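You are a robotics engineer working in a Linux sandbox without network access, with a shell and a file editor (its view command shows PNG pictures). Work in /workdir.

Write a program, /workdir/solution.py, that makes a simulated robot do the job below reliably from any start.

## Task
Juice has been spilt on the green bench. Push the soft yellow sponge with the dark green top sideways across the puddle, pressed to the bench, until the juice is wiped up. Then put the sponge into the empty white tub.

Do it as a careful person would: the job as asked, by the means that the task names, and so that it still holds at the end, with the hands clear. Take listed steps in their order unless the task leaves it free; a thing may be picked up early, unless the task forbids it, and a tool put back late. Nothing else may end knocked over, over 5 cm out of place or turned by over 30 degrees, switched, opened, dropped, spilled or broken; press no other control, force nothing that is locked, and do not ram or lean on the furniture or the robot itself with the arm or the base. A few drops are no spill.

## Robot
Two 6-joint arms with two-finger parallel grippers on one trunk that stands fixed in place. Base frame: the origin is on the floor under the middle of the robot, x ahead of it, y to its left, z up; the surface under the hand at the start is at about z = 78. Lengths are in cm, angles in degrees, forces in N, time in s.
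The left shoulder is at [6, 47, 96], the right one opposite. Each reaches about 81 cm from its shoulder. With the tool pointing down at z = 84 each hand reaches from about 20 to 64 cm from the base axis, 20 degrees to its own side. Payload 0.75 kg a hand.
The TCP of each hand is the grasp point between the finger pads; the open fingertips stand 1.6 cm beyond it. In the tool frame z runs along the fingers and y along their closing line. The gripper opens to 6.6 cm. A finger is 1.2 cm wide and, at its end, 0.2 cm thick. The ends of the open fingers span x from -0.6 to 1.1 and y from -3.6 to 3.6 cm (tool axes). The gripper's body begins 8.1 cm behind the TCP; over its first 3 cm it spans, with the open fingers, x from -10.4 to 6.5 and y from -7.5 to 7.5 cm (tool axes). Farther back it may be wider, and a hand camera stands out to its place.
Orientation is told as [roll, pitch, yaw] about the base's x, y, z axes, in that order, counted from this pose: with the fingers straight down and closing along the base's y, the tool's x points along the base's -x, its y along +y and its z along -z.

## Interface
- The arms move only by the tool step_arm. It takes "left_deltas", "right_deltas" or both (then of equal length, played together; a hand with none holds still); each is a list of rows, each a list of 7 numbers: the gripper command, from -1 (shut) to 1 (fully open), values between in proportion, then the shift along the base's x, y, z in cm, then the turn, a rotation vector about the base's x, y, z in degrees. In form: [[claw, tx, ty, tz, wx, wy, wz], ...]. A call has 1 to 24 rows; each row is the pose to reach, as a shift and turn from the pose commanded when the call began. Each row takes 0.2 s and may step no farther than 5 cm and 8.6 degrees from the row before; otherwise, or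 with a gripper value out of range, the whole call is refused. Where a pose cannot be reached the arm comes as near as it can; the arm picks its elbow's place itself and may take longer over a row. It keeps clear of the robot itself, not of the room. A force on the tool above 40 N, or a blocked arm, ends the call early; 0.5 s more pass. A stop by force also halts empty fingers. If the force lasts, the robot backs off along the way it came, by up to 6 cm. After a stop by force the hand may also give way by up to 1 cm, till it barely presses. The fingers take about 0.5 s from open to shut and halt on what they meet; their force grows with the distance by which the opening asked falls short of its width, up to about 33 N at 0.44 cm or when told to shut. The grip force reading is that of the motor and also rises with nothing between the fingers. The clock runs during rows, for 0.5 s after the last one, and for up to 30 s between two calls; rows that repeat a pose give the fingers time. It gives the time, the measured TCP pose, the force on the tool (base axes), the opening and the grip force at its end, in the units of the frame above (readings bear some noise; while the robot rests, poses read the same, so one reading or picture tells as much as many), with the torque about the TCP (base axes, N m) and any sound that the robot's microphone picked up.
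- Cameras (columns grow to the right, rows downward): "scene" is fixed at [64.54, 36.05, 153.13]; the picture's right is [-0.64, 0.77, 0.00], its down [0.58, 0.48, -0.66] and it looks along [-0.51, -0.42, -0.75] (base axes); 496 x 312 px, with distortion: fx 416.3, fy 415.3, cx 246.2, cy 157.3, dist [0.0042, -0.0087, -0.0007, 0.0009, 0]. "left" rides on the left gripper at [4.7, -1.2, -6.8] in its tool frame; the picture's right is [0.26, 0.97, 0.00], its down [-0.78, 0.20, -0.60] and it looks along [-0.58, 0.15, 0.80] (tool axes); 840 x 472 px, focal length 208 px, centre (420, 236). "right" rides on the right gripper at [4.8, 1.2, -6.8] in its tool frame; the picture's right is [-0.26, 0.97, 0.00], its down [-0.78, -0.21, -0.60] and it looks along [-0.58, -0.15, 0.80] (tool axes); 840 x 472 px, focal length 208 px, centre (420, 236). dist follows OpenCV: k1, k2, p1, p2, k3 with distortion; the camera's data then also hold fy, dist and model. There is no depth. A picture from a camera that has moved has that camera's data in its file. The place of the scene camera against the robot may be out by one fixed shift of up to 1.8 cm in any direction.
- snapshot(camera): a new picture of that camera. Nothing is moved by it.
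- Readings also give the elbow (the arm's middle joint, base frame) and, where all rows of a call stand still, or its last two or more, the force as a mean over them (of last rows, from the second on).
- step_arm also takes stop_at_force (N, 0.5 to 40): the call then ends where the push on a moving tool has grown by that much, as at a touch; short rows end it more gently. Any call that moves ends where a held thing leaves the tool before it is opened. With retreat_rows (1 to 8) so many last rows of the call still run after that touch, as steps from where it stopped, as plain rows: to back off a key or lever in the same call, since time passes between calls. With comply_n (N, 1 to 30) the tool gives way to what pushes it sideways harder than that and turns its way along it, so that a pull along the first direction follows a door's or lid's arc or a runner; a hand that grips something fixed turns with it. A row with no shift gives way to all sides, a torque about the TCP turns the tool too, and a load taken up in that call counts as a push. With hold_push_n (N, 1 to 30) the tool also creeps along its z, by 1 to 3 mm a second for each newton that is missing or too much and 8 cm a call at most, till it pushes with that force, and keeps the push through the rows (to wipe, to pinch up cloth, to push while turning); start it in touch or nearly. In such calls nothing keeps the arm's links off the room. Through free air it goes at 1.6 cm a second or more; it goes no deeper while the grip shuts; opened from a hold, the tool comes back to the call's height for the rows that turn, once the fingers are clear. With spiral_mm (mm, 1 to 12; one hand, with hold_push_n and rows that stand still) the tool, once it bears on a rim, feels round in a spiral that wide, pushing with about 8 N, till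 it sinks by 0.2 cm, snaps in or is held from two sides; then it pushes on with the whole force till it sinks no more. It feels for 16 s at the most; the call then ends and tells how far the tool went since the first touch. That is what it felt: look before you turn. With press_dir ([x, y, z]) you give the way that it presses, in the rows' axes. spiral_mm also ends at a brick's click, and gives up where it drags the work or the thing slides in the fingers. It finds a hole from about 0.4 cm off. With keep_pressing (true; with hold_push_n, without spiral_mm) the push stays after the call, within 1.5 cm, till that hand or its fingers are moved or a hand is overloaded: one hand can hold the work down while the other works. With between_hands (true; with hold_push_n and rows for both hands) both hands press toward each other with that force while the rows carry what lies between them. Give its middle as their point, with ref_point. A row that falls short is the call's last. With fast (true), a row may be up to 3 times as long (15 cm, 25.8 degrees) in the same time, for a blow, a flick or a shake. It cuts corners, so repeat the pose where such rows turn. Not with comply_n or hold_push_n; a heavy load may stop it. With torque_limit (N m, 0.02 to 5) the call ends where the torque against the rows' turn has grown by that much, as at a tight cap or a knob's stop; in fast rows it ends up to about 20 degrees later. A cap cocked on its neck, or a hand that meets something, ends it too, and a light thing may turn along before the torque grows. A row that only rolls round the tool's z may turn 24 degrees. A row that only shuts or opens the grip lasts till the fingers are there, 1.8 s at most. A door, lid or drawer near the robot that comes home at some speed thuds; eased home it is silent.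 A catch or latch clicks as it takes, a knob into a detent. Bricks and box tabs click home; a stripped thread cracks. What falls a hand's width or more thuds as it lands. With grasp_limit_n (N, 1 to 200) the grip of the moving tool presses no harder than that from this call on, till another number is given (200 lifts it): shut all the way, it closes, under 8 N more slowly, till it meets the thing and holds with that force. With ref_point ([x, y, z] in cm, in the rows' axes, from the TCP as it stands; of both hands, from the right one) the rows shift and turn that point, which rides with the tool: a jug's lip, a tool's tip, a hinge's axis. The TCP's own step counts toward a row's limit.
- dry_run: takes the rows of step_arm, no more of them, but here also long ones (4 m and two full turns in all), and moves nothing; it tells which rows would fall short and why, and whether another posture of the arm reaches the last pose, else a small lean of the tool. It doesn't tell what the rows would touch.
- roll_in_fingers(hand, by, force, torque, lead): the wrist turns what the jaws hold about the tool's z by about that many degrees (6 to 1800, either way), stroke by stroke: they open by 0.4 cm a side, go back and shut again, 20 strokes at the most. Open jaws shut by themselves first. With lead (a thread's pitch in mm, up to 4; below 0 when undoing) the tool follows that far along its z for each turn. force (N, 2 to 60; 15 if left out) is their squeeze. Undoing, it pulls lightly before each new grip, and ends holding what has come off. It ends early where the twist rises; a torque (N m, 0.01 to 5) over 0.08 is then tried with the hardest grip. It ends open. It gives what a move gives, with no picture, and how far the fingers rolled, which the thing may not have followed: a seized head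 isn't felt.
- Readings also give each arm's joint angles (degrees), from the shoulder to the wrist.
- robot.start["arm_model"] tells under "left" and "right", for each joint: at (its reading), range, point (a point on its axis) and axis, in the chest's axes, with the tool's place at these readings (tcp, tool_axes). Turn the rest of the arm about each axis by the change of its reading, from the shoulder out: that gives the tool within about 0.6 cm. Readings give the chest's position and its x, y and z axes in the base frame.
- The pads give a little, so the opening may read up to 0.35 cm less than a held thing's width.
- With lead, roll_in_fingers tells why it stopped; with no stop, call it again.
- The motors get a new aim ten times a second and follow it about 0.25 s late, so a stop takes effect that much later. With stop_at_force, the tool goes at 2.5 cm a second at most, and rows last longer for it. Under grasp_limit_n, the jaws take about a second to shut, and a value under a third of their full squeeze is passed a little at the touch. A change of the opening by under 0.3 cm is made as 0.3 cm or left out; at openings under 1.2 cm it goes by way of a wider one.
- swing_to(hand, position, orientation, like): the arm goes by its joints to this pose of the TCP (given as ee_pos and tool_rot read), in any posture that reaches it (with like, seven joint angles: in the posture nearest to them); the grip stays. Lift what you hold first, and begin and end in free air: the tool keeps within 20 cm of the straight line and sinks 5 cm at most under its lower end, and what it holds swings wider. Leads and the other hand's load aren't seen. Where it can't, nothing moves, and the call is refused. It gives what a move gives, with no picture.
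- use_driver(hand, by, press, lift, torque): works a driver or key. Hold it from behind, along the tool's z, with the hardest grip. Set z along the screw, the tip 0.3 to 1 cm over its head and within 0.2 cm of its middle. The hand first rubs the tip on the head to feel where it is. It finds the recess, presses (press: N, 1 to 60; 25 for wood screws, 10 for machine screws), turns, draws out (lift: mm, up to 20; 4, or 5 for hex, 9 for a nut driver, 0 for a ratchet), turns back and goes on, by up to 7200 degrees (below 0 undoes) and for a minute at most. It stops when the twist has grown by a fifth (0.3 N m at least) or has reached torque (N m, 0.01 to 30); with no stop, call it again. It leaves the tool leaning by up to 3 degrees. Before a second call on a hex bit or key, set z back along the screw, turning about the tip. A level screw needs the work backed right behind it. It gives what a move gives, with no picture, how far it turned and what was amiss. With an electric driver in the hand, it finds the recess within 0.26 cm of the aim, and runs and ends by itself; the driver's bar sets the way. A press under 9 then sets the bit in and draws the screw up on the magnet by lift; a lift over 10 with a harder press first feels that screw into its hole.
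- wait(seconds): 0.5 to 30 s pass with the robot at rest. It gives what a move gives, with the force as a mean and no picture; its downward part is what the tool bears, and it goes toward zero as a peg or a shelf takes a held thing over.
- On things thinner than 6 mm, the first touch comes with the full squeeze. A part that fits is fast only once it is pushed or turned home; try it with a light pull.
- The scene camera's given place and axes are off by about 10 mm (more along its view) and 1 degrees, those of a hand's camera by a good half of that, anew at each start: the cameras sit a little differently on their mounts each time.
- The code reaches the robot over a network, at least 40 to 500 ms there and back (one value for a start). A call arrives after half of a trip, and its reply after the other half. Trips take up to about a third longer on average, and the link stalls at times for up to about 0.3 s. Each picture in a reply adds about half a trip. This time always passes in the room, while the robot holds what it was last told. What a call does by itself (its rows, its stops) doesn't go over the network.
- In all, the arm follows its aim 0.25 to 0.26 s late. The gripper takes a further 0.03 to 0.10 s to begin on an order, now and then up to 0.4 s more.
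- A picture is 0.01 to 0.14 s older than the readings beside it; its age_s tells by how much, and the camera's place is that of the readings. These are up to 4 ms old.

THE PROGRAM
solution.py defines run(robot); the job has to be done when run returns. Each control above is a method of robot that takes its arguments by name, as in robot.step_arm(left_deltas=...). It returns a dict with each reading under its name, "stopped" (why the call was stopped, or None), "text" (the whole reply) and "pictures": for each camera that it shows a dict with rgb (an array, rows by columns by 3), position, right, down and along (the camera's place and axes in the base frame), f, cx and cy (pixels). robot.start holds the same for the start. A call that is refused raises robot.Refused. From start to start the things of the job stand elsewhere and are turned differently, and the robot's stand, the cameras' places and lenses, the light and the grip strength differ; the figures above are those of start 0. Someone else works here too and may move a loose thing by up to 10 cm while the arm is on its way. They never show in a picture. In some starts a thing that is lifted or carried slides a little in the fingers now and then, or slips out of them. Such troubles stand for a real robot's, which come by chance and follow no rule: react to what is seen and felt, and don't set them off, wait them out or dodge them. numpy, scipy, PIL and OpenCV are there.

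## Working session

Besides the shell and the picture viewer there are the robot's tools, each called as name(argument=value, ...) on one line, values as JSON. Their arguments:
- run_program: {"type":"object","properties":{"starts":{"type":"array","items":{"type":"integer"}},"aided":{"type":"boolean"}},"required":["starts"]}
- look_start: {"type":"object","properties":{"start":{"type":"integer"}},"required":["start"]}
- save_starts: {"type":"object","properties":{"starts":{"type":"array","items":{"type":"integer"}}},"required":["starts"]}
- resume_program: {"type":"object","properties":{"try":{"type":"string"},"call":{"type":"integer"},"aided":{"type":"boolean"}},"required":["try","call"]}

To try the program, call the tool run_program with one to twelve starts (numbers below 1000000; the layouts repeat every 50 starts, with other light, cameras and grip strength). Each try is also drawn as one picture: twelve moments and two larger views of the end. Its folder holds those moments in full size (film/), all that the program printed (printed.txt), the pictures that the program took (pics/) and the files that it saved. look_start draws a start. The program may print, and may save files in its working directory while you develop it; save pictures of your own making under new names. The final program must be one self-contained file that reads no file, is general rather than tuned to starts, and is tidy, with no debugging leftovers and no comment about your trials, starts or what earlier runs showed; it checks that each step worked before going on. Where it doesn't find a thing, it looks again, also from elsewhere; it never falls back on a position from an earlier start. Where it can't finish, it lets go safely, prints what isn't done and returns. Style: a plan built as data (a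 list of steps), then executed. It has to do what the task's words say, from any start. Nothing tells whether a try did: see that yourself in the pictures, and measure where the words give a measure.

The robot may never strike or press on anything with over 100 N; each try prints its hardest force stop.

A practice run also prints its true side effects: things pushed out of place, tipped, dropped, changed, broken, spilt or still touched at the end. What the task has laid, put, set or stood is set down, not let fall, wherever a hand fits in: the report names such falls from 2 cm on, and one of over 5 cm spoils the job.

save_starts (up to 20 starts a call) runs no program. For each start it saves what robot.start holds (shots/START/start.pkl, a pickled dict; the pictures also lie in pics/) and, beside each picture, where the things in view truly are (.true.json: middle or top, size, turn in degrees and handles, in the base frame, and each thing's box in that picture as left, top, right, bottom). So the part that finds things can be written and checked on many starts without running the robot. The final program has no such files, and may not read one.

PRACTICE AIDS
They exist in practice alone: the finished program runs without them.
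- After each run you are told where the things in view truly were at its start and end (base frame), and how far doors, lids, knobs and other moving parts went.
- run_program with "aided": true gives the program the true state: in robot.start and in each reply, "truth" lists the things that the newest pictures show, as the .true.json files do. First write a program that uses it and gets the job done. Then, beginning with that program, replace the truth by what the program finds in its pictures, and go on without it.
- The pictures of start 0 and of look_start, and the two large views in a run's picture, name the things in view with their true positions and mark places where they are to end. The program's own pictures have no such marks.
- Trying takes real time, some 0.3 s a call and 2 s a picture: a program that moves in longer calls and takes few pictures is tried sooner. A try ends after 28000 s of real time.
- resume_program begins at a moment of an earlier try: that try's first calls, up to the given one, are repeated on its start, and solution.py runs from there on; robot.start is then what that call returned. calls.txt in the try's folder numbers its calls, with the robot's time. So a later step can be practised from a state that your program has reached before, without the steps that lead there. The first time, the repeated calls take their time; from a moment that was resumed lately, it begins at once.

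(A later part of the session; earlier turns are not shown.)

run_program(starts=[3042,3043,3044,3046,3048,3049,3000,3001,3002,3003,3026,3038])

```text
start 3042: the program ran to its end; ended at 148 s after 99 calls; force stops 0; side effects: none; picture: runs/061_start3042/film.png
truly, at the start (base frame, cm): sponge middle [42.2, -23.7, 79.6]; spare tub middle [31.4, 20.6, 80.7], turned -100.0 degrees; hinge lug middle [54.2, 21.0, 79.4], turned -39.0 degrees; hinge lug middle [54.8, 25.5, 79.2], turned 116.0 degrees; hinge lug middle [55.7, 22.9, 79.2], turned 125.0 degrees; hinge lug middle [55.8, 26.1, 80.1], turned -62.0 degrees; hinge lug middle [59.0, 17.7, 79.5], turned 93.0 degrees; hinge lug middle [58.1, 22.4, 80.3], turned -43.0 degrees; hinge lug middle [58.4, 21.5, 79.4], turned 1.0 degrees; hinge lug middle [59.0, 18.1, 79.8], turned 178.0 degrees; hinge lug middle [56.8, 25.2, 78.5], turned -178.0 degrees; hinge lug middle [54.2, 30.0, 79.7], turned 165.0 degrees; hinge lug middle [56.0, 29.5, 80.0], turned 118.0 degrees; hinge lug middle [59.7, 19.7, 79.8], turned 20.0 degrees; rubber stamp middle [54.0, -20.0, 81.9], turned -90.0 degrees; hinge lug middle [56.5, 28.0, 78.6], turned 100.0 degrees
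truly, at the end (base frame, cm): sponge middle [31.4, 19.7, 80.0]; spare tub middle [31.4, 20.6, 80.7], turned -100.0 degrees; hinge lug middle [54.2, 30.0, 79.7], turned 165.0 degrees; hinge lug middle [54.8, 25.5, 79.2], turned 116.0 degrees; hinge lug middle [55.8, 26.1, 80.1], turned -62.0 degrees; hinge lug middle [56.0, 29.5, 80.0], turned 118.0 degrees; hinge lug middle [56.0, 34.8, 78.9], turned -92.0 degrees; hinge lug middle [55.6, 31.7, 79.9], turned -76.0 degrees; hinge lug middle [54.2, 21.0, 79.4], turned -39.0 degrees; ink pad middle [54.6, -34.0, 78.9], turned 90.0 degrees; rubber stamp middle [54.0, -20.0, 81.9], turned -90.0 degrees; hinge lug middle [56.5, 28.0, 78.6], turned 100.0 degrees; hinge lug middle [56.4, 30.0, 79.2], turned -140.0 degrees; hinge lug middle [55.7, 22.9, 79.2], turned 125.0 degrees; hinge lug middle [56.8, 25.2, 78.5], turned -178.0 degrees; hinge lug middle [59.1, 30.8, 79.8], turned -39.0 degrees
truly, parts that move: ink pad lid turns from 0 (shut) to 180 (open) degrees: 180 at the start, 180 to 180 on the way, 180 at the end
The juice is wiped up and the sponge is in the tub.

start 3043: the program ran to its end; ended at 127 s after 101 calls; force stops 0; side effects: none; picture: runs/061_start3043/film.png
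truly, at the start (base frame, cm): sponge middle [30.1, -12.2, 79.6]; spare tub middle [38.9, 21.6, 80.7], turned -116.0 degrees; rubber stamp middle [54.0, -20.0, 81.9], turned -90.0 degrees; hinge lug middle [54.2, 19.3, 79.8], turned 56.0 degrees; hinge lug middle [54.4, 18.1, 78.6], turned 59.0 degrees; hinge lug middle [54.2, 21.0, 79.4], turned -39.0 degrees; hinge lug middle [54.8, 25.5, 79.2], turned 116.0 degrees; hinge lug middle [55.8, 26.1, 80.1], turned -62.0 degrees; hinge lug middle [55.7, 22.9, 79.2], turned 125.0 degrees; hinge lug middle [54.7, 27.3, 78.6], turned -112.0 degrees; hinge lug middle [55.8, 20.7, 79.2], turned 178.0 degrees; hinge lug middle [54.2, 30.0, 79.7], turned 165.0 degrees; hinge lug middle [58.1, 22.4, 80.3], turned -43.0 degrees; hinge lug middle [56.0, 29.5, 80.0], turned 118.0 degrees; hinge lug middle [57.9, 18.1, 79.2], turned -18.0 degrees; hinge lug middle [56.8, 25.2, 78.5], turned -178.0 degrees
truly, at the end (base frame, cm): sponge middle [38.1, 20.7, 80.0]; spare tub middle [38.9, 21.6, 80.7], turned -116.0 degrees; hinge lug middle [54.2, 30.0, 79.7], turned 165.0 degrees; hinge lug middle [54.7, 27.3, 78.6], turned -112.0 degrees; hinge lug middle [55.8, 26.1, 80.1], turned -62.0 degrees; hinge lug middle [54.8, 25.5, 79.2], turned 116.0 degrees; hinge lug middle [56.0, 29.5, 80.0], turned 118.0 degrees; rubber stamp middle [54.0, -20.0, 81.9], turned -90.0 degrees; ink pad middle [54.6, -34.0, 78.9], turned 90.0 degrees; hinge lug middle [54.2, 21.0, 79.4], turned -39.0 degrees; hinge lug middle [56.5, 28.0, 78.6], turned 100.0 degrees; hinge lug middle [54.2, 19.3, 79.8], turned 56.0 degrees; hinge lug middle [56.8, 25.2, 78.5], turned -178.0 degrees; hinge lug middle [55.7, 22.9, 79.2], turned 125.0 degrees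; turquoise parts tub middle [59.7, 25.8, 81.7], turned 82.0 degrees; hinge lug middle [59.1, 30.8, 79.8], turned -39.0 degrees
truly, parts that move: ink pad lid turns from 0 (shut) to 180 (open) degrees: 180 at the start, 180 to 180 on the way, 180 at the end
The juice is wiped up and the sponge is in the tub.

start 3044: the program ran to its end; ended at 160 s after 104 calls; force stops 0; side effects: none; picture: runs/061_start3044/film.png
truly, at the start (base frame, cm): sponge middle [40.0, -20.9, 79.6]; spare tub middle [31.3, 22.7, 80.7], turned 9.0 degrees; hinge lug middle [54.2, 24.3, 79.8], turned 56.0 degrees; hinge lug middle [54.2, 26.0, 79.4], turned -39.0 degrees; hinge lug middle [55.8, 25.7, 79.2], turned 178.0 degrees; hinge lug middle [54.8, 30.5, 79.2], turned 116.0 degrees; hinge lug middle [55.7, 27.9, 79.2], turned 125.0 degrees; hinge lug middle [55.8, 31.1, 80.1], turned -62.0 degrees; hinge lug middle [58.1, 27.4, 80.3], turned -43.0 degrees; hinge lug middle [58.4, 26.5, 79.4], turned 1.0 degrees; white paper scrap middle [59.5, 14.5, 78.1], its own corners [[63.5, 13.6, 78.0], [61.4, 18.1, 78.0], [55.5, 15.4, 78.0], [57.6, 10.9, 78.0]], 100% lying open; hinge lug middle [59.0, 23.1, 79.8], turned 178.0 degrees; hinge lug middle [54.7, 32.3, 78.6], turned -112.0 degrees; hinge lug middle [59.7, 24.7, 79.8], turned 20.0 degrees; hinge lug middle [56.8, 30.2, 78.5], turned -178.0 degrees; hinge lug middle [58.9, 27.6, 78.6], turned 169.0 degrees
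truly, at the end (base frame, cm): sponge middle [31.9, 22.9, 80.0]; spare tub middle [31.3, 22.7, 80.7], turned 9.0 degrees; hinge lug middle [54.8, 30.5, 79.2], turned 116.0 degrees; hinge lug middle [54.2, 24.3, 79.8], turned 56.0 degrees; hinge lug middle [54.7, 32.3, 78.6], turned -112.0 degrees; hinge lug middle [55.8, 31.1, 80.1], turned -62.0 degrees; hinge lug middle [54.2, 26.0, 79.4], turned -39.0 degrees; hinge lug middle [54.2, 35.0, 79.7], turned 165.0 degrees; hinge lug middle [56.0, 34.5, 80.0], turned 118.0 degrees; hinge lug middle [55.7, 27.9, 79.2], turned 125.0 degrees; hinge lug middle [55.6, 36.7, 79.9], turned -76.0 degrees; hinge lug middle [56.5, 33.0, 78.6], turned 100.0 degrees; ink pad middle [54.6, -29.0, 78.9], turned 90.0 degrees; hinge lug middle [56.8, 30.2, 78.5], turned -178.0 degrees; hinge lug middle [56.0, 39.8, 78.9], turned -92.0 degrees; hinge lug middle [55.8, 25.7, 79.2], turned 178.0 degrees
truly, parts that move: ink pad lid turns from 0 (shut) to 180 (open) degrees: 180 at the start, 180 to 180 on the way, 180 at the end
The juice is wiped up and the sponge is in the tub.

start 3046: the program ran to its end; ended at 122 s after 98 calls; force stops 0; side effects: none; picture: runs/061_start3046/film.png
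truly, at the start (base frame, cm): sponge middle [36.8, -22.3, 79.6]; spare tub middle [30.6, 12.0, 80.7], turned -76.0 degrees; rubber stamp middle [54.0, -15.0, 81.9], turned -90.0 degrees; ink pad middle [54.6, -29.0, 78.9], turned 90.0 degrees; ink pad lid middle [62.0, -29.0, 79.5], turned to 180.0 degrees (shut 0.0, open 180.0); hinge lug middle [54.2, 24.3, 79.8], turned 56.0 degrees; hinge lug middle [54.2, 26.0, 79.4], turned -39.0 degrees; hinge lug middle [55.8, 25.7, 79.2], turned 178.0 degrees; hinge lug middle [55.7, 27.9, 79.2], turned 125.0 degrees; white paper scrap middle [59.5, 14.5, 78.1], its own corners [[63.5, 13.6, 78.0], [61.4, 18.1, 78.0], [55.5, 15.4, 78.0], [57.6, 10.9, 78.0]], 100% lying open; hinge lug middle [54.8, 30.5, 79.2], turned 116.0 degrees; hinge lug middle [55.8, 31.1, 80.1], turned -62.0 degrees; hinge lug middle [59.0, 23.1, 79.8], turned 178.0 degrees; hinge lug middle [58.4, 26.5, 79.4], turned 1.0 degrees
truly, at the end (base frame, cm): sponge middle [30.7, 11.1, 80.0]; spare tub middle [30.5, 12.0, 80.7], turned -76.0 degrees; hinge lug middle [54.8, 30.5, 79.2], turned 116.0 degrees; hinge lug middle [54.7, 32.3, 78.6], turned -112.0 degrees; hinge lug middle [54.2, 24.3, 79.8], turned 56.0 degrees; hinge lug middle [55.8, 31.1, 80.1], turned -62.0 degrees; hinge lug middle [54.2, 26.0, 79.4], turned -39.0 degrees; hinge lug middle [54.2, 35.0, 79.7], turned 165.0 degrees; hinge lug middle [56.0, 34.5, 80.0], turned 118.0 degrees; hinge lug middle [55.7, 27.9, 79.2], turned 125.0 degrees; hinge lug middle [55.6, 36.7, 79.9], turned -76.0 degrees; ink pad middle [54.6, -29.0, 78.9], turned 90.0 degrees; hinge lug middle [56.5, 33.0, 78.6], turned 100.0 degrees; hinge lug middle [56.0, 39.8, 78.9], turned -92.0 degrees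; hinge lug middle [56.8, 30.2, 78.5], turned -178.0 degrees; hinge lug middle [55.8, 25.7, 79.2], turned 178.0 degrees
truly, parts that move: ink pad lid turns from 0 (shut) to 180 (open) degrees: 180 at the start, 180 to 180 on the way, 180 at the end
The juice is wiped up and the sponge is in the tub.

start 3048: the program ran to its end; ended at 144 s after 103 calls; force stops 0; side effects: none; picture: runs/061_start3048/film.png
truly, at the start (base frame, cm): sponge middle [35.0, -6.3, 79.6]; spare tub middle [38.7, 19.0, 80.7], turned 56.0 degrees; hinge lug middle [55.8, 31.1, 80.1], turned -62.0 degrees; hinge lug middle [54.4, 23.1, 78.6], turned 59.0 degrees; hinge lug middle [55.7, 27.9, 79.2], turned 125.0 degrees; hinge lug middle [56.0, 34.5, 80.0], turned 118.0 degrees; hinge lug middle [55.7, 25.7, 79.2], turned 178.0 degrees; hinge lug middle [58.1, 27.5, 80.3], turned -43.0 degrees; hinge lug middle [56.8, 30.2, 78.5], turned -178.0 degrees; turquoise parts tub middle [59.7, 30.8, 81.7], turned 82.0 degrees; hinge lug middle [56.5, 33.0, 78.6], turned 100.0 degrees; hinge lug middle [58.4, 26.6, 79.4], turned 1.0 degrees; hinge lug middle [57.9, 23.1, 79.2], turned -18.0 degrees; hinge lug middle [58.9, 27.6, 78.6], turned 169.0 degrees; hinge lug middle [59.0, 22.7, 79.5], turned 93.0 degrees; hinge lug middle [59.6, 24.8, 79.8], turned 20.0 degrees
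truly, at the end (base frame, cm): sponge middle [38.5, 18.8, 80.0]; spare tub middle [38.7, 19.0, 80.7], turned 56.0 degrees; hinge lug middle [56.0, 34.5, 80.0], turned 118.0 degrees; hinge lug middle [56.5, 33.0, 78.6], turned 100.0 degrees; ink pad middle [54.6, -29.0, 78.9], turned 90.0 degrees; hinge lug middle [56.8, 30.2, 78.5], turned -178.0 degrees; hinge lug middle [55.7, 25.7, 79.2], turned 178.0 degrees; hinge lug middle [58.1, 27.5, 80.3], turned -43.0 degrees; turquoise parts tub middle [59.7, 30.8, 81.7], turned 82.0 degrees; hinge lug middle [58.4, 26.6, 79.4], turned 1.0 degrees; hinge lug middle [59.0, 35.8, 79.8], turned -39.0 degrees; hinge lug middle [58.4, 30.8, 79.2], turned -86.0 degrees; hinge lug middle [57.9, 23.1, 79.2], turned -18.0 degrees; hinge lug middle [58.8, 29.7, 79.6], turned -165.0 degrees; hinge lug middle [58.9, 27.6, 78.6], turned 169.0 degrees; hinge lug middle [59.4, 30.1, 79.2], turned -164.0 degrees
truly, parts that move: ink pad lid turns from 0 (shut) to 180 (open) degrees: 180 at the start, 180 to 180 on the way, 180 at the end
The juice is wiped up and the sponge is in the tub.

start 3049: the program ran to its end; ended at 176 s after 101 calls; force stops 0; side effects: none; picture: runs/061_start3049/film.png
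truly, at the start (base frame, cm): sponge middle [35.9, -24.5, 79.6]; spare tub middle [36.3, 23.3, 80.7], turned -20.0 degrees; rubber stamp middle [54.0, -15.0, 81.9], turned -90.0 degrees; ink pad middle [54.6, -29.0, 78.9], turned 90.0 degrees; ink pad lid middle [62.0, -29.0, 79.5], turned to 180.0 degrees (shut 0.0, open 180.0); hinge lug middle [54.4, 23.1, 78.6], turned 59.0 degrees; hinge lug middle [54.2, 24.3, 79.8], turned 56.0 degrees; white paper scrap middle [59.5, 14.5, 78.1], its own corners [[63.5, 13.6, 78.0], [61.4, 18.1, 78.0], [55.5, 15.4, 78.0], [57.6, 10.9, 78.0]], 100% lying open; hinge lug middle [54.2, 26.0, 79.4], turned -39.0 degrees; hinge lug middle [55.8, 25.7, 79.2], turned 178.0 degrees; hinge lug middle [54.8, 30.5, 79.2], turned 116.0 degrees; hinge lug middle [55.7, 27.9, 79.2], turned 125.0 degrees
truly, at the end (base frame, cm): sponge middle [37.4, 23.3, 80.0]; spare tub middle [36.3, 23.3, 80.7], turned -20.0 degrees; hinge lug middle [54.8, 30.5, 79.2], turned 116.0 degrees; hinge lug middle [54.2, 24.3, 79.8], turned 56.0 degrees; hinge lug middle [54.2, 26.0, 79.4], turned -39.0 degrees; hinge lug middle [54.4, 23.1, 78.6], turned 59.0 degrees; hinge lug middle [55.7, 27.9, 79.2], turned 125.0 degrees; ink pad middle [54.6, -29.0, 78.9], turned 90.0 degrees; hinge lug middle [55.8, 25.7, 79.2], turned 178.0 degrees; hinge lug middle [58.1, 27.4, 80.3], turned -43.0 degrees; turquoise parts tub middle [59.7, 30.8, 81.7], turned 82.0 degrees; hinge lug middle [58.4, 26.5, 79.4], turned 1.0 degrees; hinge lug middle [57.9, 23.1, 79.2], turned -18.0 degrees; hinge lug middle [59.1, 35.8, 79.8], turned -39.0 degrees; hinge lug middle [59.7, 24.7, 79.8], turned 20.0 degrees; hinge lug middle [59.0, 22.7, 79.5], turned 93.0 degrees
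truly, parts that move: ink pad lid turns from 0 (shut) to 180 (open) degrees: 180 at the start, 180 to 180 on the way, 180 at the end
The juice is wiped up and the sponge is in the tub.

start 3000: the program ran to its end; ended at 128 s after 95 calls; force stops 0; side effects: none; picture: runs/061_start3000/film.png
truly, at the start (base frame, cm): sponge middle [36.5, -14.4, 79.6]; spare tub middle [35.2, 17.9, 80.7], turned 39.0 degrees; rubber stamp middle [54.0, -20.0, 81.9], turned -90.0 degrees; ink pad middle [54.6, -34.0, 78.9], turned 90.0 degrees; hinge lug middle [55.8, 26.1, 80.1], turned -62.0 degrees; hinge lug middle [58.1, 22.4, 80.3], turned -43.0 degrees; hinge lug middle [59.0, 17.7, 79.5], turned 93.0 degrees; hinge lug middle [58.4, 21.5, 79.4], turned 1.0 degrees; hinge lug middle [56.8, 25.2, 78.5], turned -178.0 degrees; hinge lug middle [56.0, 29.5, 80.0], turned 118.0 degrees; hinge lug middle [59.0, 18.1, 79.8], turned 178.0 degrees; hinge lug middle [56.5, 28.0, 78.6], turned 100.0 degrees; hinge lug middle [59.7, 19.7, 79.8], turned 20.0 degrees; turquoise parts tub middle [59.7, 25.8, 81.7], turned 82.0 degrees; hinge lug middle [58.9, 22.6, 78.6], turned 169.0 degrees; ink pad lid middle [62.0, -34.0, 79.5], turned to 180.0 degrees (shut 0.0, open 180.0)
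truly, at the end (base frame, cm): sponge middle [35.7, 18.6, 80.0]; spare tub middle [34.9, 17.9, 80.7], turned 37.0 degrees; rubber stamp middle [54.0, -20.0, 81.9], turned -90.0 degrees; ink pad middle [54.6, -34.0, 78.9], turned 90.0 degrees; turquoise parts tub middle [59.7, 25.8, 81.7], turned 82.0 degrees; hinge lug middle [58.1, 22.4, 80.3], turned -43.0 degrees; hinge lug middle [59.4, 25.1, 79.2], turned -164.0 degrees; hinge lug middle [58.8, 24.7, 79.6], turned -165.0 degrees; hinge lug middle [58.9, 22.6, 78.6], turned 169.0 degrees; hinge lug middle [57.9, 18.1, 79.2], turned -18.0 degrees; hinge lug middle [60.6, 34.2, 79.8], turned -125.0 degrees; hinge lug middle [59.7, 19.7, 79.8], turned 20.0 degrees; hinge lug middle [59.0, 18.1, 79.8], turned 178.0 degrees; hinge lug middle [62.2, 27.6, 79.3], turned -129.0 degrees; hinge lug middle [59.0, 17.7, 79.5], turned 93.0 degrees; hinge lug middle [62.1, 26.6, 78.6], turned -129.0 degrees
truly, parts that move: ink pad lid turns from 0 (shut) to 180 (open) degrees: 180 at the start, 180 to 180 on the way, 180 at the end
The juice is wiped up and the sponge is in the tub.

start 3001: the program ran to its end; ended at 153 s after 100 calls; force stops 0; side effects: none; picture: runs/061_start3001/film.png
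truly, at the start (base frame, cm): sponge middle [41.4, -21.3, 79.6]; spare tub middle [36.4, 27.6, 80.7], turned -106.0 degrees; hinge lug middle [54.2, 19.3, 79.8], turned 56.0 degrees; hinge lug middle [54.2, 21.0, 79.4], turned -39.0 degrees; hinge lug middle [54.8, 25.5, 79.2], turned 116.0 degrees; hinge lug middle [55.8, 20.7, 79.2], turned 178.0 degrees; hinge lug middle [55.7, 22.9, 79.2], turned 125.0 degrees; hinge lug middle [55.8, 26.1, 80.1], turned -62.0 degrees; hinge lug middle [54.7, 27.3, 78.6], turned -112.0 degrees; hinge lug middle [59.0, 17.7, 79.5], turned 93.0 degrees; hinge lug middle [58.1, 22.4, 80.3], turned -43.0 degrees; hinge lug middle [58.4, 21.5, 79.4], turned 1.0 degrees; hinge lug middle [59.0, 18.1, 79.8], turned 178.0 degrees; hinge lug middle [56.8, 25.2, 78.5], turned -178.0 degrees; hinge lug middle [54.2, 30.0, 79.7], turned 165.0 degrees; hinge lug middle [56.0, 29.5, 80.0], turned 118.0 degrees
truly, at the end (base frame, cm): sponge middle [36.3, 26.7, 80.0]; spare tub middle [36.4, 27.6, 80.7], turned -106.0 degrees; hinge lug middle [54.2, 30.0, 79.7], turned 165.0 degrees; hinge lug middle [54.7, 27.3, 78.6], turned -112.0 degrees; hinge lug middle [54.8, 25.5, 79.2], turned 116.0 degrees; hinge lug middle [55.8, 26.1, 80.1], turned -62.0 degrees; hinge lug middle [56.0, 29.5, 80.0], turned 118.0 degrees; hinge lug middle [55.6, 31.7, 79.9], turned -76.0 degrees; hinge lug middle [56.0, 34.8, 78.9], turned -92.0 degrees; hinge lug middle [54.2, 21.0, 79.4], turned -39.0 degrees; hinge lug middle [54.2, 19.3, 79.8], turned 56.0 degrees; ink pad middle [54.6, -34.0, 78.9], turned 90.0 degrees; rubber stamp middle [54.0, -20.0, 81.9], turned -90.0 degrees; hinge lug middle [56.5, 28.0, 78.6], turned 100.0 degrees; hinge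 lug middle [56.4, 30.0, 79.2], turned -140.0 degrees; hinge lug middle [55.7, 22.9, 79.2], turned 125.0 degrees
truly, parts that move: ink pad lid turns from 0 (shut) to 180 (open) degrees: 180 at the start, 180 to 180 on the way, 180 at the end
The juice is wiped up and the sponge is in the tub.

start 3002: the program ran to its end; ended at 133 s after 98 calls; force stops 0; side effects: none; picture: runs/061_start3002/film.png
truly, at the start (base frame, cm): sponge middle [42.6, -23.5, 79.6]; spare tub middle [30.5, 23.6, 80.7], turned -172.0 degrees; hinge lug middle [54.2, 26.0, 79.4], turned -39.0 degrees; white paper scrap middle [59.5, 14.5, 78.1], its own corners [[63.5, 13.6, 78.0], [61.4, 18.1, 78.0], [55.5, 15.4, 78.0], [57.6, 10.9, 78.0]], 100% lying open; hinge lug middle [58.4, 26.5, 79.4], turned 1.0 degrees; hinge lug middle [58.1, 27.4, 80.3], turned -43.0 degrees; hinge lug middle [59.0, 23.1, 79.8], turned 178.0 degrees; hinge lug middle [59.7, 24.7, 79.8], turned 20.0 degrees; hinge lug middle [58.9, 27.6, 78.6], turned 169.0 degrees; turquoise parts tub middle [59.7, 30.8, 81.7], turned 82.0 degrees; hinge lug middle [58.8, 29.7, 79.6], turned -165.0 degrees; hinge lug middle [62.2, 23.5, 78.5], turned 28.0 degrees; rubber stamp middle [54.0, -15.0, 81.9], turned -90.0 degrees; hinge lug middle [58.4, 30.8, 79.2], turned -86.0 degrees; hinge lug middle [59.4, 30.1, 79.2], turned -164.0 degrees; hinge lug middle [63.3, 23.0, 79.4], turned 173.0 degrees
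truly, at the end (base frame, cm): sponge middle [31.7, 24.5, 80.0]; spare tub middle [30.5, 23.8, 80.7], turned -171.0 degrees; hinge lug middle [54.2, 26.0, 79.4], turned -39.0 degrees; ink pad middle [54.6, -29.0, 78.9], turned 90.0 degrees; hinge lug middle [58.1, 27.4, 80.3], turned -43.0 degrees; turquoise parts tub middle [59.7, 30.8, 81.7], turned 82.0 degrees; hinge lug middle [59.1, 35.8, 79.8], turned -39.0 degrees; rubber stamp middle [54.0, -15.0, 81.9], turned -90.0 degrees; hinge lug middle [58.9, 27.6, 78.6], turned 169.0 degrees; hinge lug middle [58.8, 29.7, 79.6], turned -165.0 degrees; hinge lug middle [58.6, 38.5, 78.5], turned -130.0 degrees; hinge lug middle [59.4, 30.1, 79.2], turned -164.0 degrees; hinge lug middle [60.0, 34.4, 79.4], turned -65.0 degrees; hinge lug middle [60.6, 22.3, 79.7], turned 99.0 degrees; hinge lug middle [60.6, 39.2, 79.8], turned -125.0 degrees; hinge lug middle [63.1, 30.1, 79.3], turned -24.0 degrees
truly, parts that move: ink pad lid turns from 0 (shut) to 180 (open) degrees: 180 at the start, 180 to 180 on the way, 180 at the end
The juice is wiped up and the sponge is in the tub.

start 3003: the program ran to its end; ended at 136 s after 100 calls; force stops 0; side effects: none; picture: runs/061_start3003/film.png
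truly, at the start (base frame, cm): sponge middle [32.5, -23.6, 79.6]; spare tub middle [35.2, 18.0, 80.7], turned 163.0 degrees; rubber stamp middle [54.0, -20.0, 81.9], turned -90.0 degrees; ink pad middle [54.6, -34.0, 78.9], turned 90.0 degrees; white paper scrap middle [59.5, 9.5, 78.1], its own corners [[63.5, 8.6, 78.0], [61.4, 13.1, 78.0], [55.5, 10.4, 78.0], [57.6, 5.9, 78.0]], 100% lying open; hinge lug middle [59.0, 18.1, 79.8], turned 178.0 degrees; hinge lug middle [58.4, 21.5, 79.4], turned 1.0 degrees; hinge lug middle [55.8, 26.1, 80.1], turned -62.0 degrees; hinge lug middle [58.1, 22.4, 80.3], turned -43.0 degrees; hinge lug middle [59.7, 19.7, 79.8], turned 20.0 degrees; hinge lug middle [56.8, 25.2, 78.5], turned -178.0 degrees; hinge lug middle [58.9, 22.6, 78.6], turned 169.0 degrees; ink pad lid middle [62.0, -34.0, 79.5], turned to 180.0 degrees (shut 0.0, open 180.0); hinge lug middle [56.0, 29.5, 80.0], turned 118.0 degrees; turquoise parts tub middle [59.7, 25.8, 81.7], turned 82.0 degrees; hinge lug middle [62.2, 18.5, 78.5], turned 28.0 degrees
truly, at the end (base frame, cm): sponge middle [32.8, 10.7, 80.0]; spare tub middle [32.0, 10.9, 80.7], turned 165.0 degrees; ink pad middle [54.6, -34.0, 78.9], turned 90.0 degrees; rubber stamp middle [54.0, -20.0, 81.9], turned -90.0 degrees; hinge lug middle [56.0, 34.8, 78.9], turned -92.0 degrees; turquoise parts tub middle [59.7, 25.8, 81.7], turned 82.0 degrees; ink pad lid middle [62.0, -34.0, 79.5], turned to 180.0 degrees (shut 0.0, open 180.0); hinge lug middle [58.8, 24.7, 79.6], turned -165.0 degrees; hinge lug middle [59.4, 25.1, 79.2], turned -164.0 degrees; hinge lug middle [60.0, 29.4, 79.4], turned -65.0 degrees; hinge lug middle [58.9, 22.6, 78.6], turned 169.0 degrees; hinge lug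 middle [60.1, 31.3, 79.2], turned -72.0 degrees; hinge lug middle [60.7, 32.4, 79.7], turned 171.0 degrees; hinge lug middle [60.6, 34.2, 79.8], turned -125.0 degrees; hinge lug middle [59.7, 19.7, 79.8], turned 20.0 degrees; hinge lug middle [59.0, 18.1, 79.8], turned 178.0 degrees
truly, parts that move: ink pad lid turns from 0 (shut) to 180 (open) degrees: 180 at the start, 180 to 180 on the way, 180 at the end
The juice is wiped up and the sponge is in the tub.

start 3026: the program ran to its end; ended at 160 s after 103 calls; force stops 0; side effects: none; picture: runs/061_start3026/film.png
truly, at the start (base frame, cm): sponge middle [32.7, -8.3, 79.6]; spare tub middle [34.9, 33.1, 80.7], turned 150.0 degrees; hinge lug middle [55.8, 31.1, 80.1], turned -62.0 degrees; hinge lug middle [56.0, 34.5, 80.0], turned 118.0 degrees; hinge lug middle [54.4, 23.1, 78.6], turned 59.0 degrees; hinge lug middle [55.7, 27.9, 79.2], turned 125.0 degrees; turquoise parts tub middle [59.7, 30.8, 81.7], turned 82.0 degrees; hinge lug middle [56.5, 33.0, 78.6], turned 100.0 degrees; hinge lug middle [56.8, 30.2, 78.5], turned -178.0 degrees; hinge lug middle [58.1, 27.5, 80.3], turned -43.0 degrees; hinge lug middle [55.7, 25.7, 79.2], turned 178.0 degrees; rubber stamp middle [54.0, -15.0, 81.9], turned -90.0 degrees; hinge lug middle [56.4, 35.0, 79.2], turned -140.0 degrees; hinge lug middle [58.4, 26.6, 79.4], turned 1.0 degrees; hinge lug middle [57.9, 23.1, 79.2], turned -18.0 degrees; hinge lug middle [58.4, 30.8, 79.2], turned -86.0 degrees
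truly, at the end (base frame, cm): sponge middle [35.5, 32.8, 80.0]; spare tub middle [34.9, 33.1, 80.7], turned 150.0 degrees; ink pad middle [54.6, -29.0, 78.9], turned 90.0 degrees; turquoise parts tub middle [59.7, 30.8, 81.7], turned 82.0 degrees; hinge lug middle [58.9, 27.6, 78.6], turned 169.0 degrees; hinge lug middle [58.8, 29.7, 79.6], turned -165.0 degrees; hinge lug middle [59.4, 30.1, 79.2], turned -164.0 degrees; hinge lug middle [59.6, 24.8, 79.8], turned 20.0 degrees; hinge lug middle [59.0, 22.7, 79.5], turned 93.0 degrees; hinge lug middle [59.0, 23.2, 79.8], turned 178.0 degrees; hinge lug middle [60.0, 34.4, 79.4], turned -65.0 degrees; rubber stamp middle [54.0, -15.0, 81.9], turned -90.0 degrees; hinge lug middle [60.7, 37.4, 79.7], turned 171.0 degrees; hinge lug middle [62.2, 32.6, 79.3], turned -129.0 degrees; hinge lug middle [62.1, 31.7, 78.6], turned -129.0 degrees; hinge lug middle [63.1, 30.1, 79.3], turned -24.0 degrees
truly, parts that move: ink pad lid turns from 0 (shut) to 180 (open) degrees: 180 at the start, 180 to 180 on the way, 180 at the end
The juice is wiped up and the sponge is in the tub.

start 3038: the program ran to its end; ended at 162 s after 100 calls; force stops 0; side effects: none; picture: runs/061_start3038/film.png
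truly, at the start (base frame, cm): sponge middle [36.0, -18.6, 79.6]; spare tub middle [32.3, 26.1, 80.7], turned -3.0 degrees; hinge lug middle [54.8, 30.5, 79.2], turned 116.0 degrees; white paper scrap middle [59.5, 14.5, 78.1], its own corners [[63.5, 13.6, 78.0], [61.4, 18.1, 78.0], [55.5, 15.4, 78.0], [57.6, 10.9, 78.0]], 100% lying open; hinge lug middle [58.1, 27.4, 80.3], turned -43.0 degrees; hinge lug middle [59.0, 23.1, 79.8], turned 178.0 degrees; hinge lug middle [54.7, 32.3, 78.6], turned -112.0 degrees; hinge lug middle [59.7, 24.7, 79.8], turned 20.0 degrees; hinge lug middle [56.8, 30.2, 78.5], turned -178.0 degrees; hinge lug middle [58.9, 27.6, 78.6], turned 169.0 degrees; hinge lug middle [56.0, 34.5, 80.0], turned 118.0 degrees; hinge lug middle [54.2, 35.0, 79.7], turned 165.0 degrees; hinge lug middle [56.5, 33.0, 78.6], turned 100.0 degrees; turquoise parts tub middle [59.7, 30.8, 81.7], turned 82.0 degrees; rubber stamp middle [54.0, -15.0, 81.9], turned -90.0 degrees; hinge lug middle [58.8, 29.7, 79.6], turned -165.0 degrees
truly, at the end (base frame, cm): sponge middle [32.8, 26.4, 80.0]; spare tub middle [32.3, 26.1, 80.7], turned -3.0 degrees; hinge lug middle [54.8, 30.5, 79.2], turned 116.0 degrees; hinge lug middle [54.7, 32.3, 78.6], turned -112.0 degrees; hinge lug middle [54.2, 35.0, 79.7], turned 165.0 degrees; hinge lug middle [56.0, 34.5, 80.0], turned 118.0 degrees; hinge lug middle [55.6, 36.7, 79.9], turned -76.0 degrees; hinge lug middle [56.5, 33.0, 78.6], turned 100.0 degrees; ink pad middle [54.6, -29.0, 78.9], turned 90.0 degrees; hinge lug middle [56.8, 30.2, 78.5], turned -178.0 degrees; hinge lug middle [56.0, 39.8, 78.9], turned -92.0 degrees; hinge lug middle [58.1, 27.4, 80.3], turned -43.0 degrees; hinge lug middle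 [56.4, 35.0, 79.2], turned -140.0 degrees; turquoise parts tub middle [59.7, 30.8, 81.7], turned 82.0 degrees; hinge lug middle [59.1, 35.8, 79.8], turned -39.0 degrees; rubber stamp middle [54.0, -15.0, 81.9], turned -90.0 degrees
truly, parts that move: ink pad lid turns from 0 (shut) to 180 (open) degrees: 180 at the start, 180 to 180 on the way, 180 at the end
The juice is wiped up and the sponge is in the tub.
```

```bash
cd /workdir && sed -n 420,800p solution.py
```

```text
        yaw = self.azimuth(xy) + wrap(yaw - self.azimuth(xy), 180)
        poses = (make_pose(xy, z, yaw, lean) for lean in leans)
        return next((pose for pose in poses if self.reaches(pose, spare)), None)

    def pose_to_see(self, xy, z=LOOK_Z):
        """A pose from which this bench point shows clear of the fingers, or None."""
        yaw = self.azimuth(xy)
        for lean in LEANS:
            camera = tool_axes(make_pose(xy, z, yaw, lean)) @ CAMERA_PLACE
            ahead = (z + camera[2] - BENCH_Z) * np.tan(np.radians(lean + 8))
            pose = make_pose(xy - camera[:2] - ahead * heading(yaw), z, yaw, lean)
            if self.reaches(pose):
                return pose
        return None

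    def view(self, picture=None):
        view = View(picture or self.robot.snapshot(camera=self.side)["pictures"][self.side], self)
        if self.opening == FULL_OPENING and view.tcp[2] > BENCH_Z + 6 and len(self.mount_shifts) < 7:
            shift = view.mount_shift()
            if shift is not None:
                self.mount_shifts.append(shift)
                self.mount = np.median(self.mount_shifts, 0)
        return view

    def learn(self, sighting):
        """Take over the tilt and height errors from a thing whose outline was well seen."""
        change = np.r_[sighting.tilt - self.tilt, sighting.rise - self.rise]
        if (np.abs(change) < 2 * self.doubt).all():
            self.tilt, self.rise, self.doubt = sighting.tilt, sighting.rise, LATER_DOUBT
        else:
            self.doubt = FIRST_DOUBT

    def kinematics(self, angles):
        """The tool's place and axes at these joint angles, and its Jacobian per degree."""
        axes, origin, joints = np.eye(3), np.zeros(3), []
        for point, axis, change in zip(self.model_points, self.model_axes, angles - self.model_angles):
            joints.append((axes @ point + origin, axes @ axis))
            turned = axes @ turn(axis * change)
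            axes, origin = turned, origin + (axes - turned) @ point
        tcp = axes @ self.model_tool[0] + origin
        points, directions = map(np.array, zip(*joints))
        return tcp, axes @ self.model_tool[1], np.c_[np.radians(np.cross(directions, tcp - points)), directions].T

    def joints_for(self, tcp, axes, angles):
        weight = np.array([1, 1, 1, 0.35, 0.35, 0.35])
        for _ in range(4):
            at, at_axes, jacobian = self.kinematics(angles)
            weighted, miss = weight[:, None] * jacobian, weight * np.r_[tcp - at, turn_between(at_axes, axes)]
            angles = angles + np.linalg.solve(weighted.T @ weighted + 1e-3 * np.eye(6), weighted.T @ miss)
        return angles, jacobian

    def aims(self, poses, in_air):
        """What to command for the poses. In free air, each aim leads the joints by their slack."""
        angles, aims = np.array(self.read("joint angles"))[JOINTS], []
        for pose in poses:
            tcp, axes = pose[:3] - [0, 0, self.rise], self.error(pose).T @ tool_axes(pose)
            reached, jacobian = self.joints_for(tcp, axes, angles)
            if aims and in_air:
                self.drag += (np.sign(reached - angles) - self.drag) * np.minimum(1, np.abs(reached - angles) / 0.3)
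            angles, lead = reached, jacobian @ (SLACK * self.drag)
            aim = tcp + lead[:3], turn(lead[3:]) @ axes
            if aims:
                shift, swing = aim[0] - aims[-1][0], turn_between(aims[-1][1], aim[1])
                if np.linalg.norm(shift) > 4.9 or np.linalg.norm(swing) > 8.5:
                    aims.append((aim[0] - shift / 2, turn(-swing / 2) @ aim[1]))
            aims.append(aim)
        return aims

    def attempt(self, waypoints, step, in_air, **options):
        """Go through the poses, by rows of at most this step. Returns the way that is left after a stop."""
        poses = [self.pose]
        for goal in waypoints:
            change = goal - poses[-1]
            rows = max(np.linalg.norm(change[:3]) / step, np.linalg.norm(change[3:]) / min(7, 4 * step))
            poses += list(np.linspace(poses[-1], goal, max(1, int(np.ceil(rows))) + 1)[1:])
        aims = self.aims(poses, in_air)
        batches = (aims[first:first + 1 + MOST_ROWS] for first in range(0, len(aims) - 1, MOST_ROWS))
        if all(self.send([np.r_[tcp - start[0], turn_between(start[1], axes)] for tcp, axes in rest], **options)
               for start, *rest in batches):
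            return []
        if not self.holds:
            raise Trouble(f"the sponge slipped out of the {self.side} hand")
        passed = np.linalg.norm((np.array(poses) - self.pose) * [1, 1, 1, 0.2, 0.2, 0.2], axis=1).argmin()
        return poses[passed + 1:] or poses[-1:]

    def follow(self, waypoints, step=3.0, in_air=True):
        for _ in range(7):
            waypoints = self.attempt(waypoints, step, in_air)
            if not waypoints:
                return
        raise Trouble(f"the sponge keeps sliding in the {self.side} hand")

    def go(self, pose, tolerance=1.5, step=3.0, via=()):
        self.follow([*via, pose], step)
        for _ in range(2):
            if np.linalg.norm(self.pose[:3] - pose[:3]) > tolerance:
                self.follow([pose], step)
        if np.linalg.norm(self.pose[:3] - pose[:3]) > tolerance + 1.5:
            raise Trouble(f"the {self.side} hand did not get where it was sent")

    def glide(self, pose):
        """Go slowly and in short legs, each of which makes up for what the one before has strayed."""
        start = self.pose
        for share in (0.15, 0.35, 0.65, 1.0):
            self.follow([start + share * (pose - start)], step=0.6)

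    def scrub(self, waypoints):
        """Go through the poses pressed to the bench. A stop takes the push off; aiming low restores it at once.
        Friction holds the soft arm back, so at the end the command runs on by what is missing, and then returns."""
        if self.attempt(waypoints, 1.0, False, **PRESS):
            low = self.pose[2] - PRESS_DEPTH
            self.follow([at_height(self.pose, low), at_height(waypoints[-1], low)], 1.0, in_air=False)
        missing = waypoints[-1][:2] - self.pose[:2]
        missing *= 4.0 / max(4.0, np.linalg.norm(missing))
        self.send([np.r_[share * missing, np.zeros(4)] for share in (0.3, 0.6, 0.9, 0.9, 0.9, 0.45, 0)], **PRESS)

    def above(self, pose, z):
        """The pose at this height, drawn toward the shoulder as far as the reach demands."""
        pose = at_height(pose, z)
        while not self.reaches(pose, -1.0):
            pose[:2] -= 0.5 * heading(self.azimuth(pose))
        return pose

    def lift(self, z, step=2.0):
        self.go(self.above(self.pose, z), step=step)

    def travel(self, pose, tolerance=1.5):
        """Go to a pose over the things on the bench."""
        here = self.pose
        far = np.linalg.norm(pose[:2] - here[:2]) > 3 or abs(pose[3] - here[3]) > 20
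        self.go(pose, tolerance, via=[self.above(end, TRAVEL_Z) for end in (here, pose) if far and end[2] < TRAVEL_Z])

    def set_opening(self, opening):
        """On the soft sponge, the opening sets the squeeze."""
        openings = np.linspace(self.opening, opening, 4)[1:]
        self.opening = opening
        for _ in range(3):
            if self.send([np.zeros(6)] * len(openings), openings):
                return
            openings = [opening] * 2

    def send(self, moves, openings=None, **options):
        """Run the rows. False after a stop that may be harmless: the sponge can give in the fingers without leaving,
        and at long reach the joints' friction can add up with a push to the force limit."""
        openings = [self.opening] * len(moves) if openings is None else openings
        rows = [[float(2 * opening / FULL_OPENING - 1), *map(float, move)] for opening, move in zip(openings, moves)]
        try:
            reply = self.robot.step_arm(**{f"{self.side}_deltas": rows}, **options)
        except self.robot.Refused as refusal:
            raise Trouble(f"a move was refused ({refusal})") from refusal
        self.readings.update(reply)
        if reply["stopped"]:
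            self.drag[:] = 0
            if "held thing" not in reply["stopped"] and options != PRESS:
                raise Trouble(f"a move was stopped ({reply['stopped']})")
        return not reply["stopped"]


# ---------------------------------------------------------------- the bench

# In tool axes: the flanks of the open fingers, the near edge of the gripper's body, and the camera.
HAND_OUTLINE = np.array([[0, side * (4.0 + 0.42 * back), FINGER_TIP - back] for side in (-1, 1) for back in range(10)]
                        + [[6.5, across, -8.1] for across in (-7.5, -4, 4, 7.5)] + [[6.5, 0, -5.5]])


def convex_cover(points):
    """The cells of GRID within the convex hull of bench points."""
    cells = np.int32(np.round((points - GRID[0, 0]) / CELL))[:, ::-1]
    return cv2.fillConvexPoly(np.zeros(GRID.shape[:2], np.uint8), cv2.convexHull(cells), 1) > 0


def signed_distances(taken):
    return CELL * (distance_transform_edt(~taken) - distance_transform_edt(taken))


class BenchMap:
    """Which parts of the bench have been seen to be free."""

    def __init__(self):
        self.bare, self.spill, self.tub = np.zeros((3, *GRID.shape[:2]), bool)
        self.distances = self.clearances = np.zeros(self.bare.shape)
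        self.blur = np.full(self.bare.shape, np.inf)    # how far a tilt of the camera displaces each cell, per radian

    def add_view(self, view):
        """Each cell is judged by the latest view that saw it nearly as well as any did."""
        camera, _ = view.camera()
        height, aside = camera[2] - BENCH_Z, np.linalg.norm(GRID - camera[:2], axis=-1)
        blur = height + aside ** 2 / height
        bare = view.from_above(view.bench) > 0.5
        veiled = grow(view.robot | view.green | view.yellow, 4)
        taken = without_specks(view.from_above(~view.bench & ~veiled) > 0.5)
        judged = (aside < min(24, 1.4 * height)) & (bare | taken) & (blur < 1.2 * self.blur)
        self.bare[judged] = bare[judged]
        self.blur[judged] = np.minimum(self.blur, blur)[judged]
        self.measure()

    def add_thing(self, shape, seen):
        """The sponge stands on free bench. The tub is drawn in, since its walls mirror the bench's colour."""
        distance = shape.distance(GRID, seen.xy, seen.yaw)
        if shape is SPONGE:
            self.bare |= distance < 1.5
        else:
            self.tub = distance < 0.5
        self.measure()

    def add_spill(self, outline):
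        self.spill |= grow(convex_cover(outline), 3)
        self.measure()

    def measure(self):
        """The sponge must keep to the bench; the hand may also stand out over its near edge."""
        taken = without_specks(~without_specks(self.bare | self.spill))
        extent = convex_cover(GRID[~taken]) if not taken.all() else ~taken
        off_edge = (extent.cumsum(0) < 3) & extent.any(0)
        self.distances = signed_distances(taken | self.tub)
        self.clearances = signed_distances(taken & ~off_edge | self.tub)

    def room(self, points):
        """How far the points are from the bench's edge and from anything on it."""
        return cell_values(self.distances, points)

    def room_for_sponge(self, points, yaw, flanks=()):
        """The same for the sponge, and places that far to its sides, with the TCP at the points."""
        outline = [(along, across) for along in (-4.3, -2, 2, 4.3) for across in (-3, 0, 3)]
        outline += [(0, flank) for flank in flanks]
        return self.room(np.asarray(points)[..., None, :] + np.array(outline) @ frame(yaw)).min(-1)

    def room_for_hand(self, pose):
        """How far the low parts of the open hand are from anything on the bench."""
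        points = pose[:3] + HAND_OUTLINE @ tool_axes(pose).T
        return cell_values(self.clearances, points[points[:, 2] < BENCH_Z + TUB.top + 0.8, :2]).min(initial=9.0)

    def free_stretch(self, line, yaw, opening):
        """The ends of the part of a line of points on which the held sponge meets nothing."""
        room = self.room_for_sponge(line, yaw, np.array([-1, 1]) * (opening / 2 + 2.7))
        best = np.argmax(np.minimum(room, 1.0) - 0.01 * np.linalg.norm(line - line.mean(0), axis=1))
        stops = np.r_[-1, np.flatnonzero(room < min(1.0, room[best] - 0.5)), len(line)]
        return line[[stops[stops < best].max() + 1, stops[stops > best].min() - 1]]

    def detour(self, start, goal):
        """The point by way of which a low carry keeps farthest from other things."""
        ways = (start + goal) / 2 + np.mgrid[-10:11:2, -10:11:2].reshape(2, -1).T
        paths = np.concatenate([np.linspace(start, ways, 12), np.linspace(ways, goal, 12)])
        steps = np.linalg.norm(np.diff(paths, axis=0), axis=-1)
        return ways[(steps * (1 + (7.5 - self.room(paths[1:])).clip(0) ** 2)).sum(0).argmin()]


# ---------------------------------------------------------------- the job

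HOVER_Z = BENCH_Z + SPONGE.top + FINGER_TIP + 2.2
GRIP_DEPTH = 2.1                # of the fingertips under the sponge's top
GRIP_OPENING = 3.8
GRIP_LEANS = LEANS[LEANS < 27]
EASY_LEAN = 16.0                # the most that a grasp leans unless the reach to the sponge demands it
GRIP_SETBACK = 0.9              # from the sponge's middle toward the end by which the fingers leave it
# One finger's way in: its gap to the sponge's side, its depth, and the roll that keeps the other finger high.
ENTRY = [(0.8, -1.2, 20), (0.8, 0.3, 18), (0.5, 0.9, 16), (-0.1, 0.9, 14), (-0.4, 0.9, 10), (-1.0, 0.9, 0)]
SLIDE_OFF = 5.5                 # how far the open fingers slide along the sponge to be past its end
# How far back and up they go, stage by stage. The last stage brings back what was dragged along.
SLIDES_ON_BENCH = [(SLIDE_OFF, 0.0), (SLIDE_OFF + 1.8, 0.3), (0.0, 0.0)]
SLIDES_IN_TUB = [(SLIDE_OFF, 0.0), (0.0, 0.0)]
CARRY_LIFT, TUB_LIFT = 3.0, TUB.top + 2.0
TIPS_IN_TUB = 2.7               # the height at which the open fingers keep clear of the tub's rim
TUB_VANTAGES = [(-2, 0), (-9, -3), (-2, -6), (-2, 6), (-9, 5), (3, 0)]    # along and across the tub, to see it from
FARTHEST_MOVE = 16.0            # of the tub between two looks; a white thing farther off is something else
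RUN_OUT = 3.8                   # of a stroke beyond the juice
DROPS = 0.1                     # cm² of orange that count as wiped up; a drop's rim and glint do not show orange


def finger_beside(hover, side, gap, depth, roll):
    """The pose that has one fingertip this far beside and under the top edge of the sponge below the hover pose."""
    beside = shifted(hover, -GRIP_SETBACK, side * (FULL_OPENING / 2 + gap))
    return tip_pose(beside[:2], SPONGE.top - depth, hover[3], hover[4], -side * roll, side)


class Job:
    def __init__(self, robot):
        self.robot = robot
        readings = dict(robot.start)
        self.hands = {side: Hand(robot, side, readings) for side in ("left", "right")}
        self.roles = dict(self.hands)
        self.middle = np.array([self.hands["left"].shoulder[0] + 30, 0.0])
        self.bench = BenchMap()
        self.seen = {}          # the latest sighting of each shape
        self.site = None        # where the puddle lay
        self.juice = None       # outline points of the juice as last seen
        self.held_at = None     # the hand's pose when it took the sponge off the bench
        self.stowed = False     # whether the sponge was last seen in the tub

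    def sponge_is_out(self):
        return not self.stowed

    # looking

    def look(self, hand):
        """The map is drawn by the wiping hand alone, so that it shares that hand's errors."""
        view = hand.view()
        if hand.side == "right":
            self.bench.add_view(view)
        return view

    def sight(self, hand, shape):
        view = self.look(hand)
        seen = view.find(shape)
        if seen and seen.whole and np.linalg.norm(seen.xy - view.tcp[:2]) < 8:
            hand.learn(seen)
        return seen

    def note(self, shape, seen):
        self.seen[shape] = seen
        self.bench.add_thing(shape, seen)

    def guesses(self, hand, spot, last=None):
        """Places to look at: the last known one, what each camera suggests, then all within reach."""
        if last:
            yield last.xy
        for camera in (hand.side, "scene", *(side for side in self.hands if side != hand.side)):
            found = spot(View(self.robot.snapshot(camera=camera)["pictures"][camera], self.hands.get(camera)))
            if found:
                yield found.xy
        for radius, azimuth in ((42, 45), (56, 55), (56, 35), (40, 20), (64, 48)):
            yield hand.shoulder[:2] + radius * heading(-np.sign(hand.shoulder[1]) * azimuth)

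    def search(self, hand, name, guesses, spot):
        """Look at each guess from above, and follow up what shows there until it is right under the camera."""
        for guess in guesses:
            for _ in range(3):
                pose = hand.pose_to_see(guess)
                if pose is None:
                    break
                hand.travel(pose)
                found = spot()
                if not found:
                    break
                if np.linalg.norm(found.xy - guess) < 3 and found.whole:
                    return found
                guess = found.xy
        raise Trouble(f"the {name} was not found")

    def locate(self, hand, shape):
        guesses = self.guesses(hand, lambda view: view.find(shape), self.seen.get(shape))
        self.note(shape, self.search(hand, shape.name, guesses, lambda: self.sight(hand, shape)))

    def find_sponge(self, hand):
        self.locate(hand, SPONGE)

    def find_tub(self, hand):
        self.locate(hand, TUB)

    def watch_tub(self):
        """See from where the hands are whether the tub has been moved."""
        for hand in self.hands.values():
            seen = hand.view().find(TUB)
            if seen and seen.whole and seen.agrees(self.seen[TUB], FARTHEST_MOVE):
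                if not seen.agrees(self.seen[TUB], 2.3, 8):
                    self.note(TUB, seen)
                return

    def look_into_tub(self, hand):
        self.find_tub(hand)
        tub, view = self.seen[TUB], hand.view()
        distance = TUB.distance(GRID, tub.xy, tub.yaw)
        inside = view.area(view.green | view.yellow, TUB.top, distance < -1.0)
        on_rim = view.area(view.green | view.yellow, TUB.top, np.abs(distance + 0.5) < 0.3)
        self.stowed = inside > 18 and on_rim < 2

    def check_stowed(self, hand):
        self.look_into_tub(hand)
        if not self.stowed:
            raise Trouble("the sponge does not lie in the tub")

    def survey_middle(self, hand):
        for pose in (make_pose(self.middle - [3, 7], LOOK_Z, 0), hand.pose_to_see(self.middle)):
            hand.travel(pose)
            self.look(hand)

    def find_juice(self, hand):
        puddle = self.search(hand, "puddle", self.guesses(hand, View.puddle), lambda: self.look(hand).puddle())
        self.site, self.juice = puddle.xy, puddle.outline
        self.bench.add_spill(puddle.outline)
```

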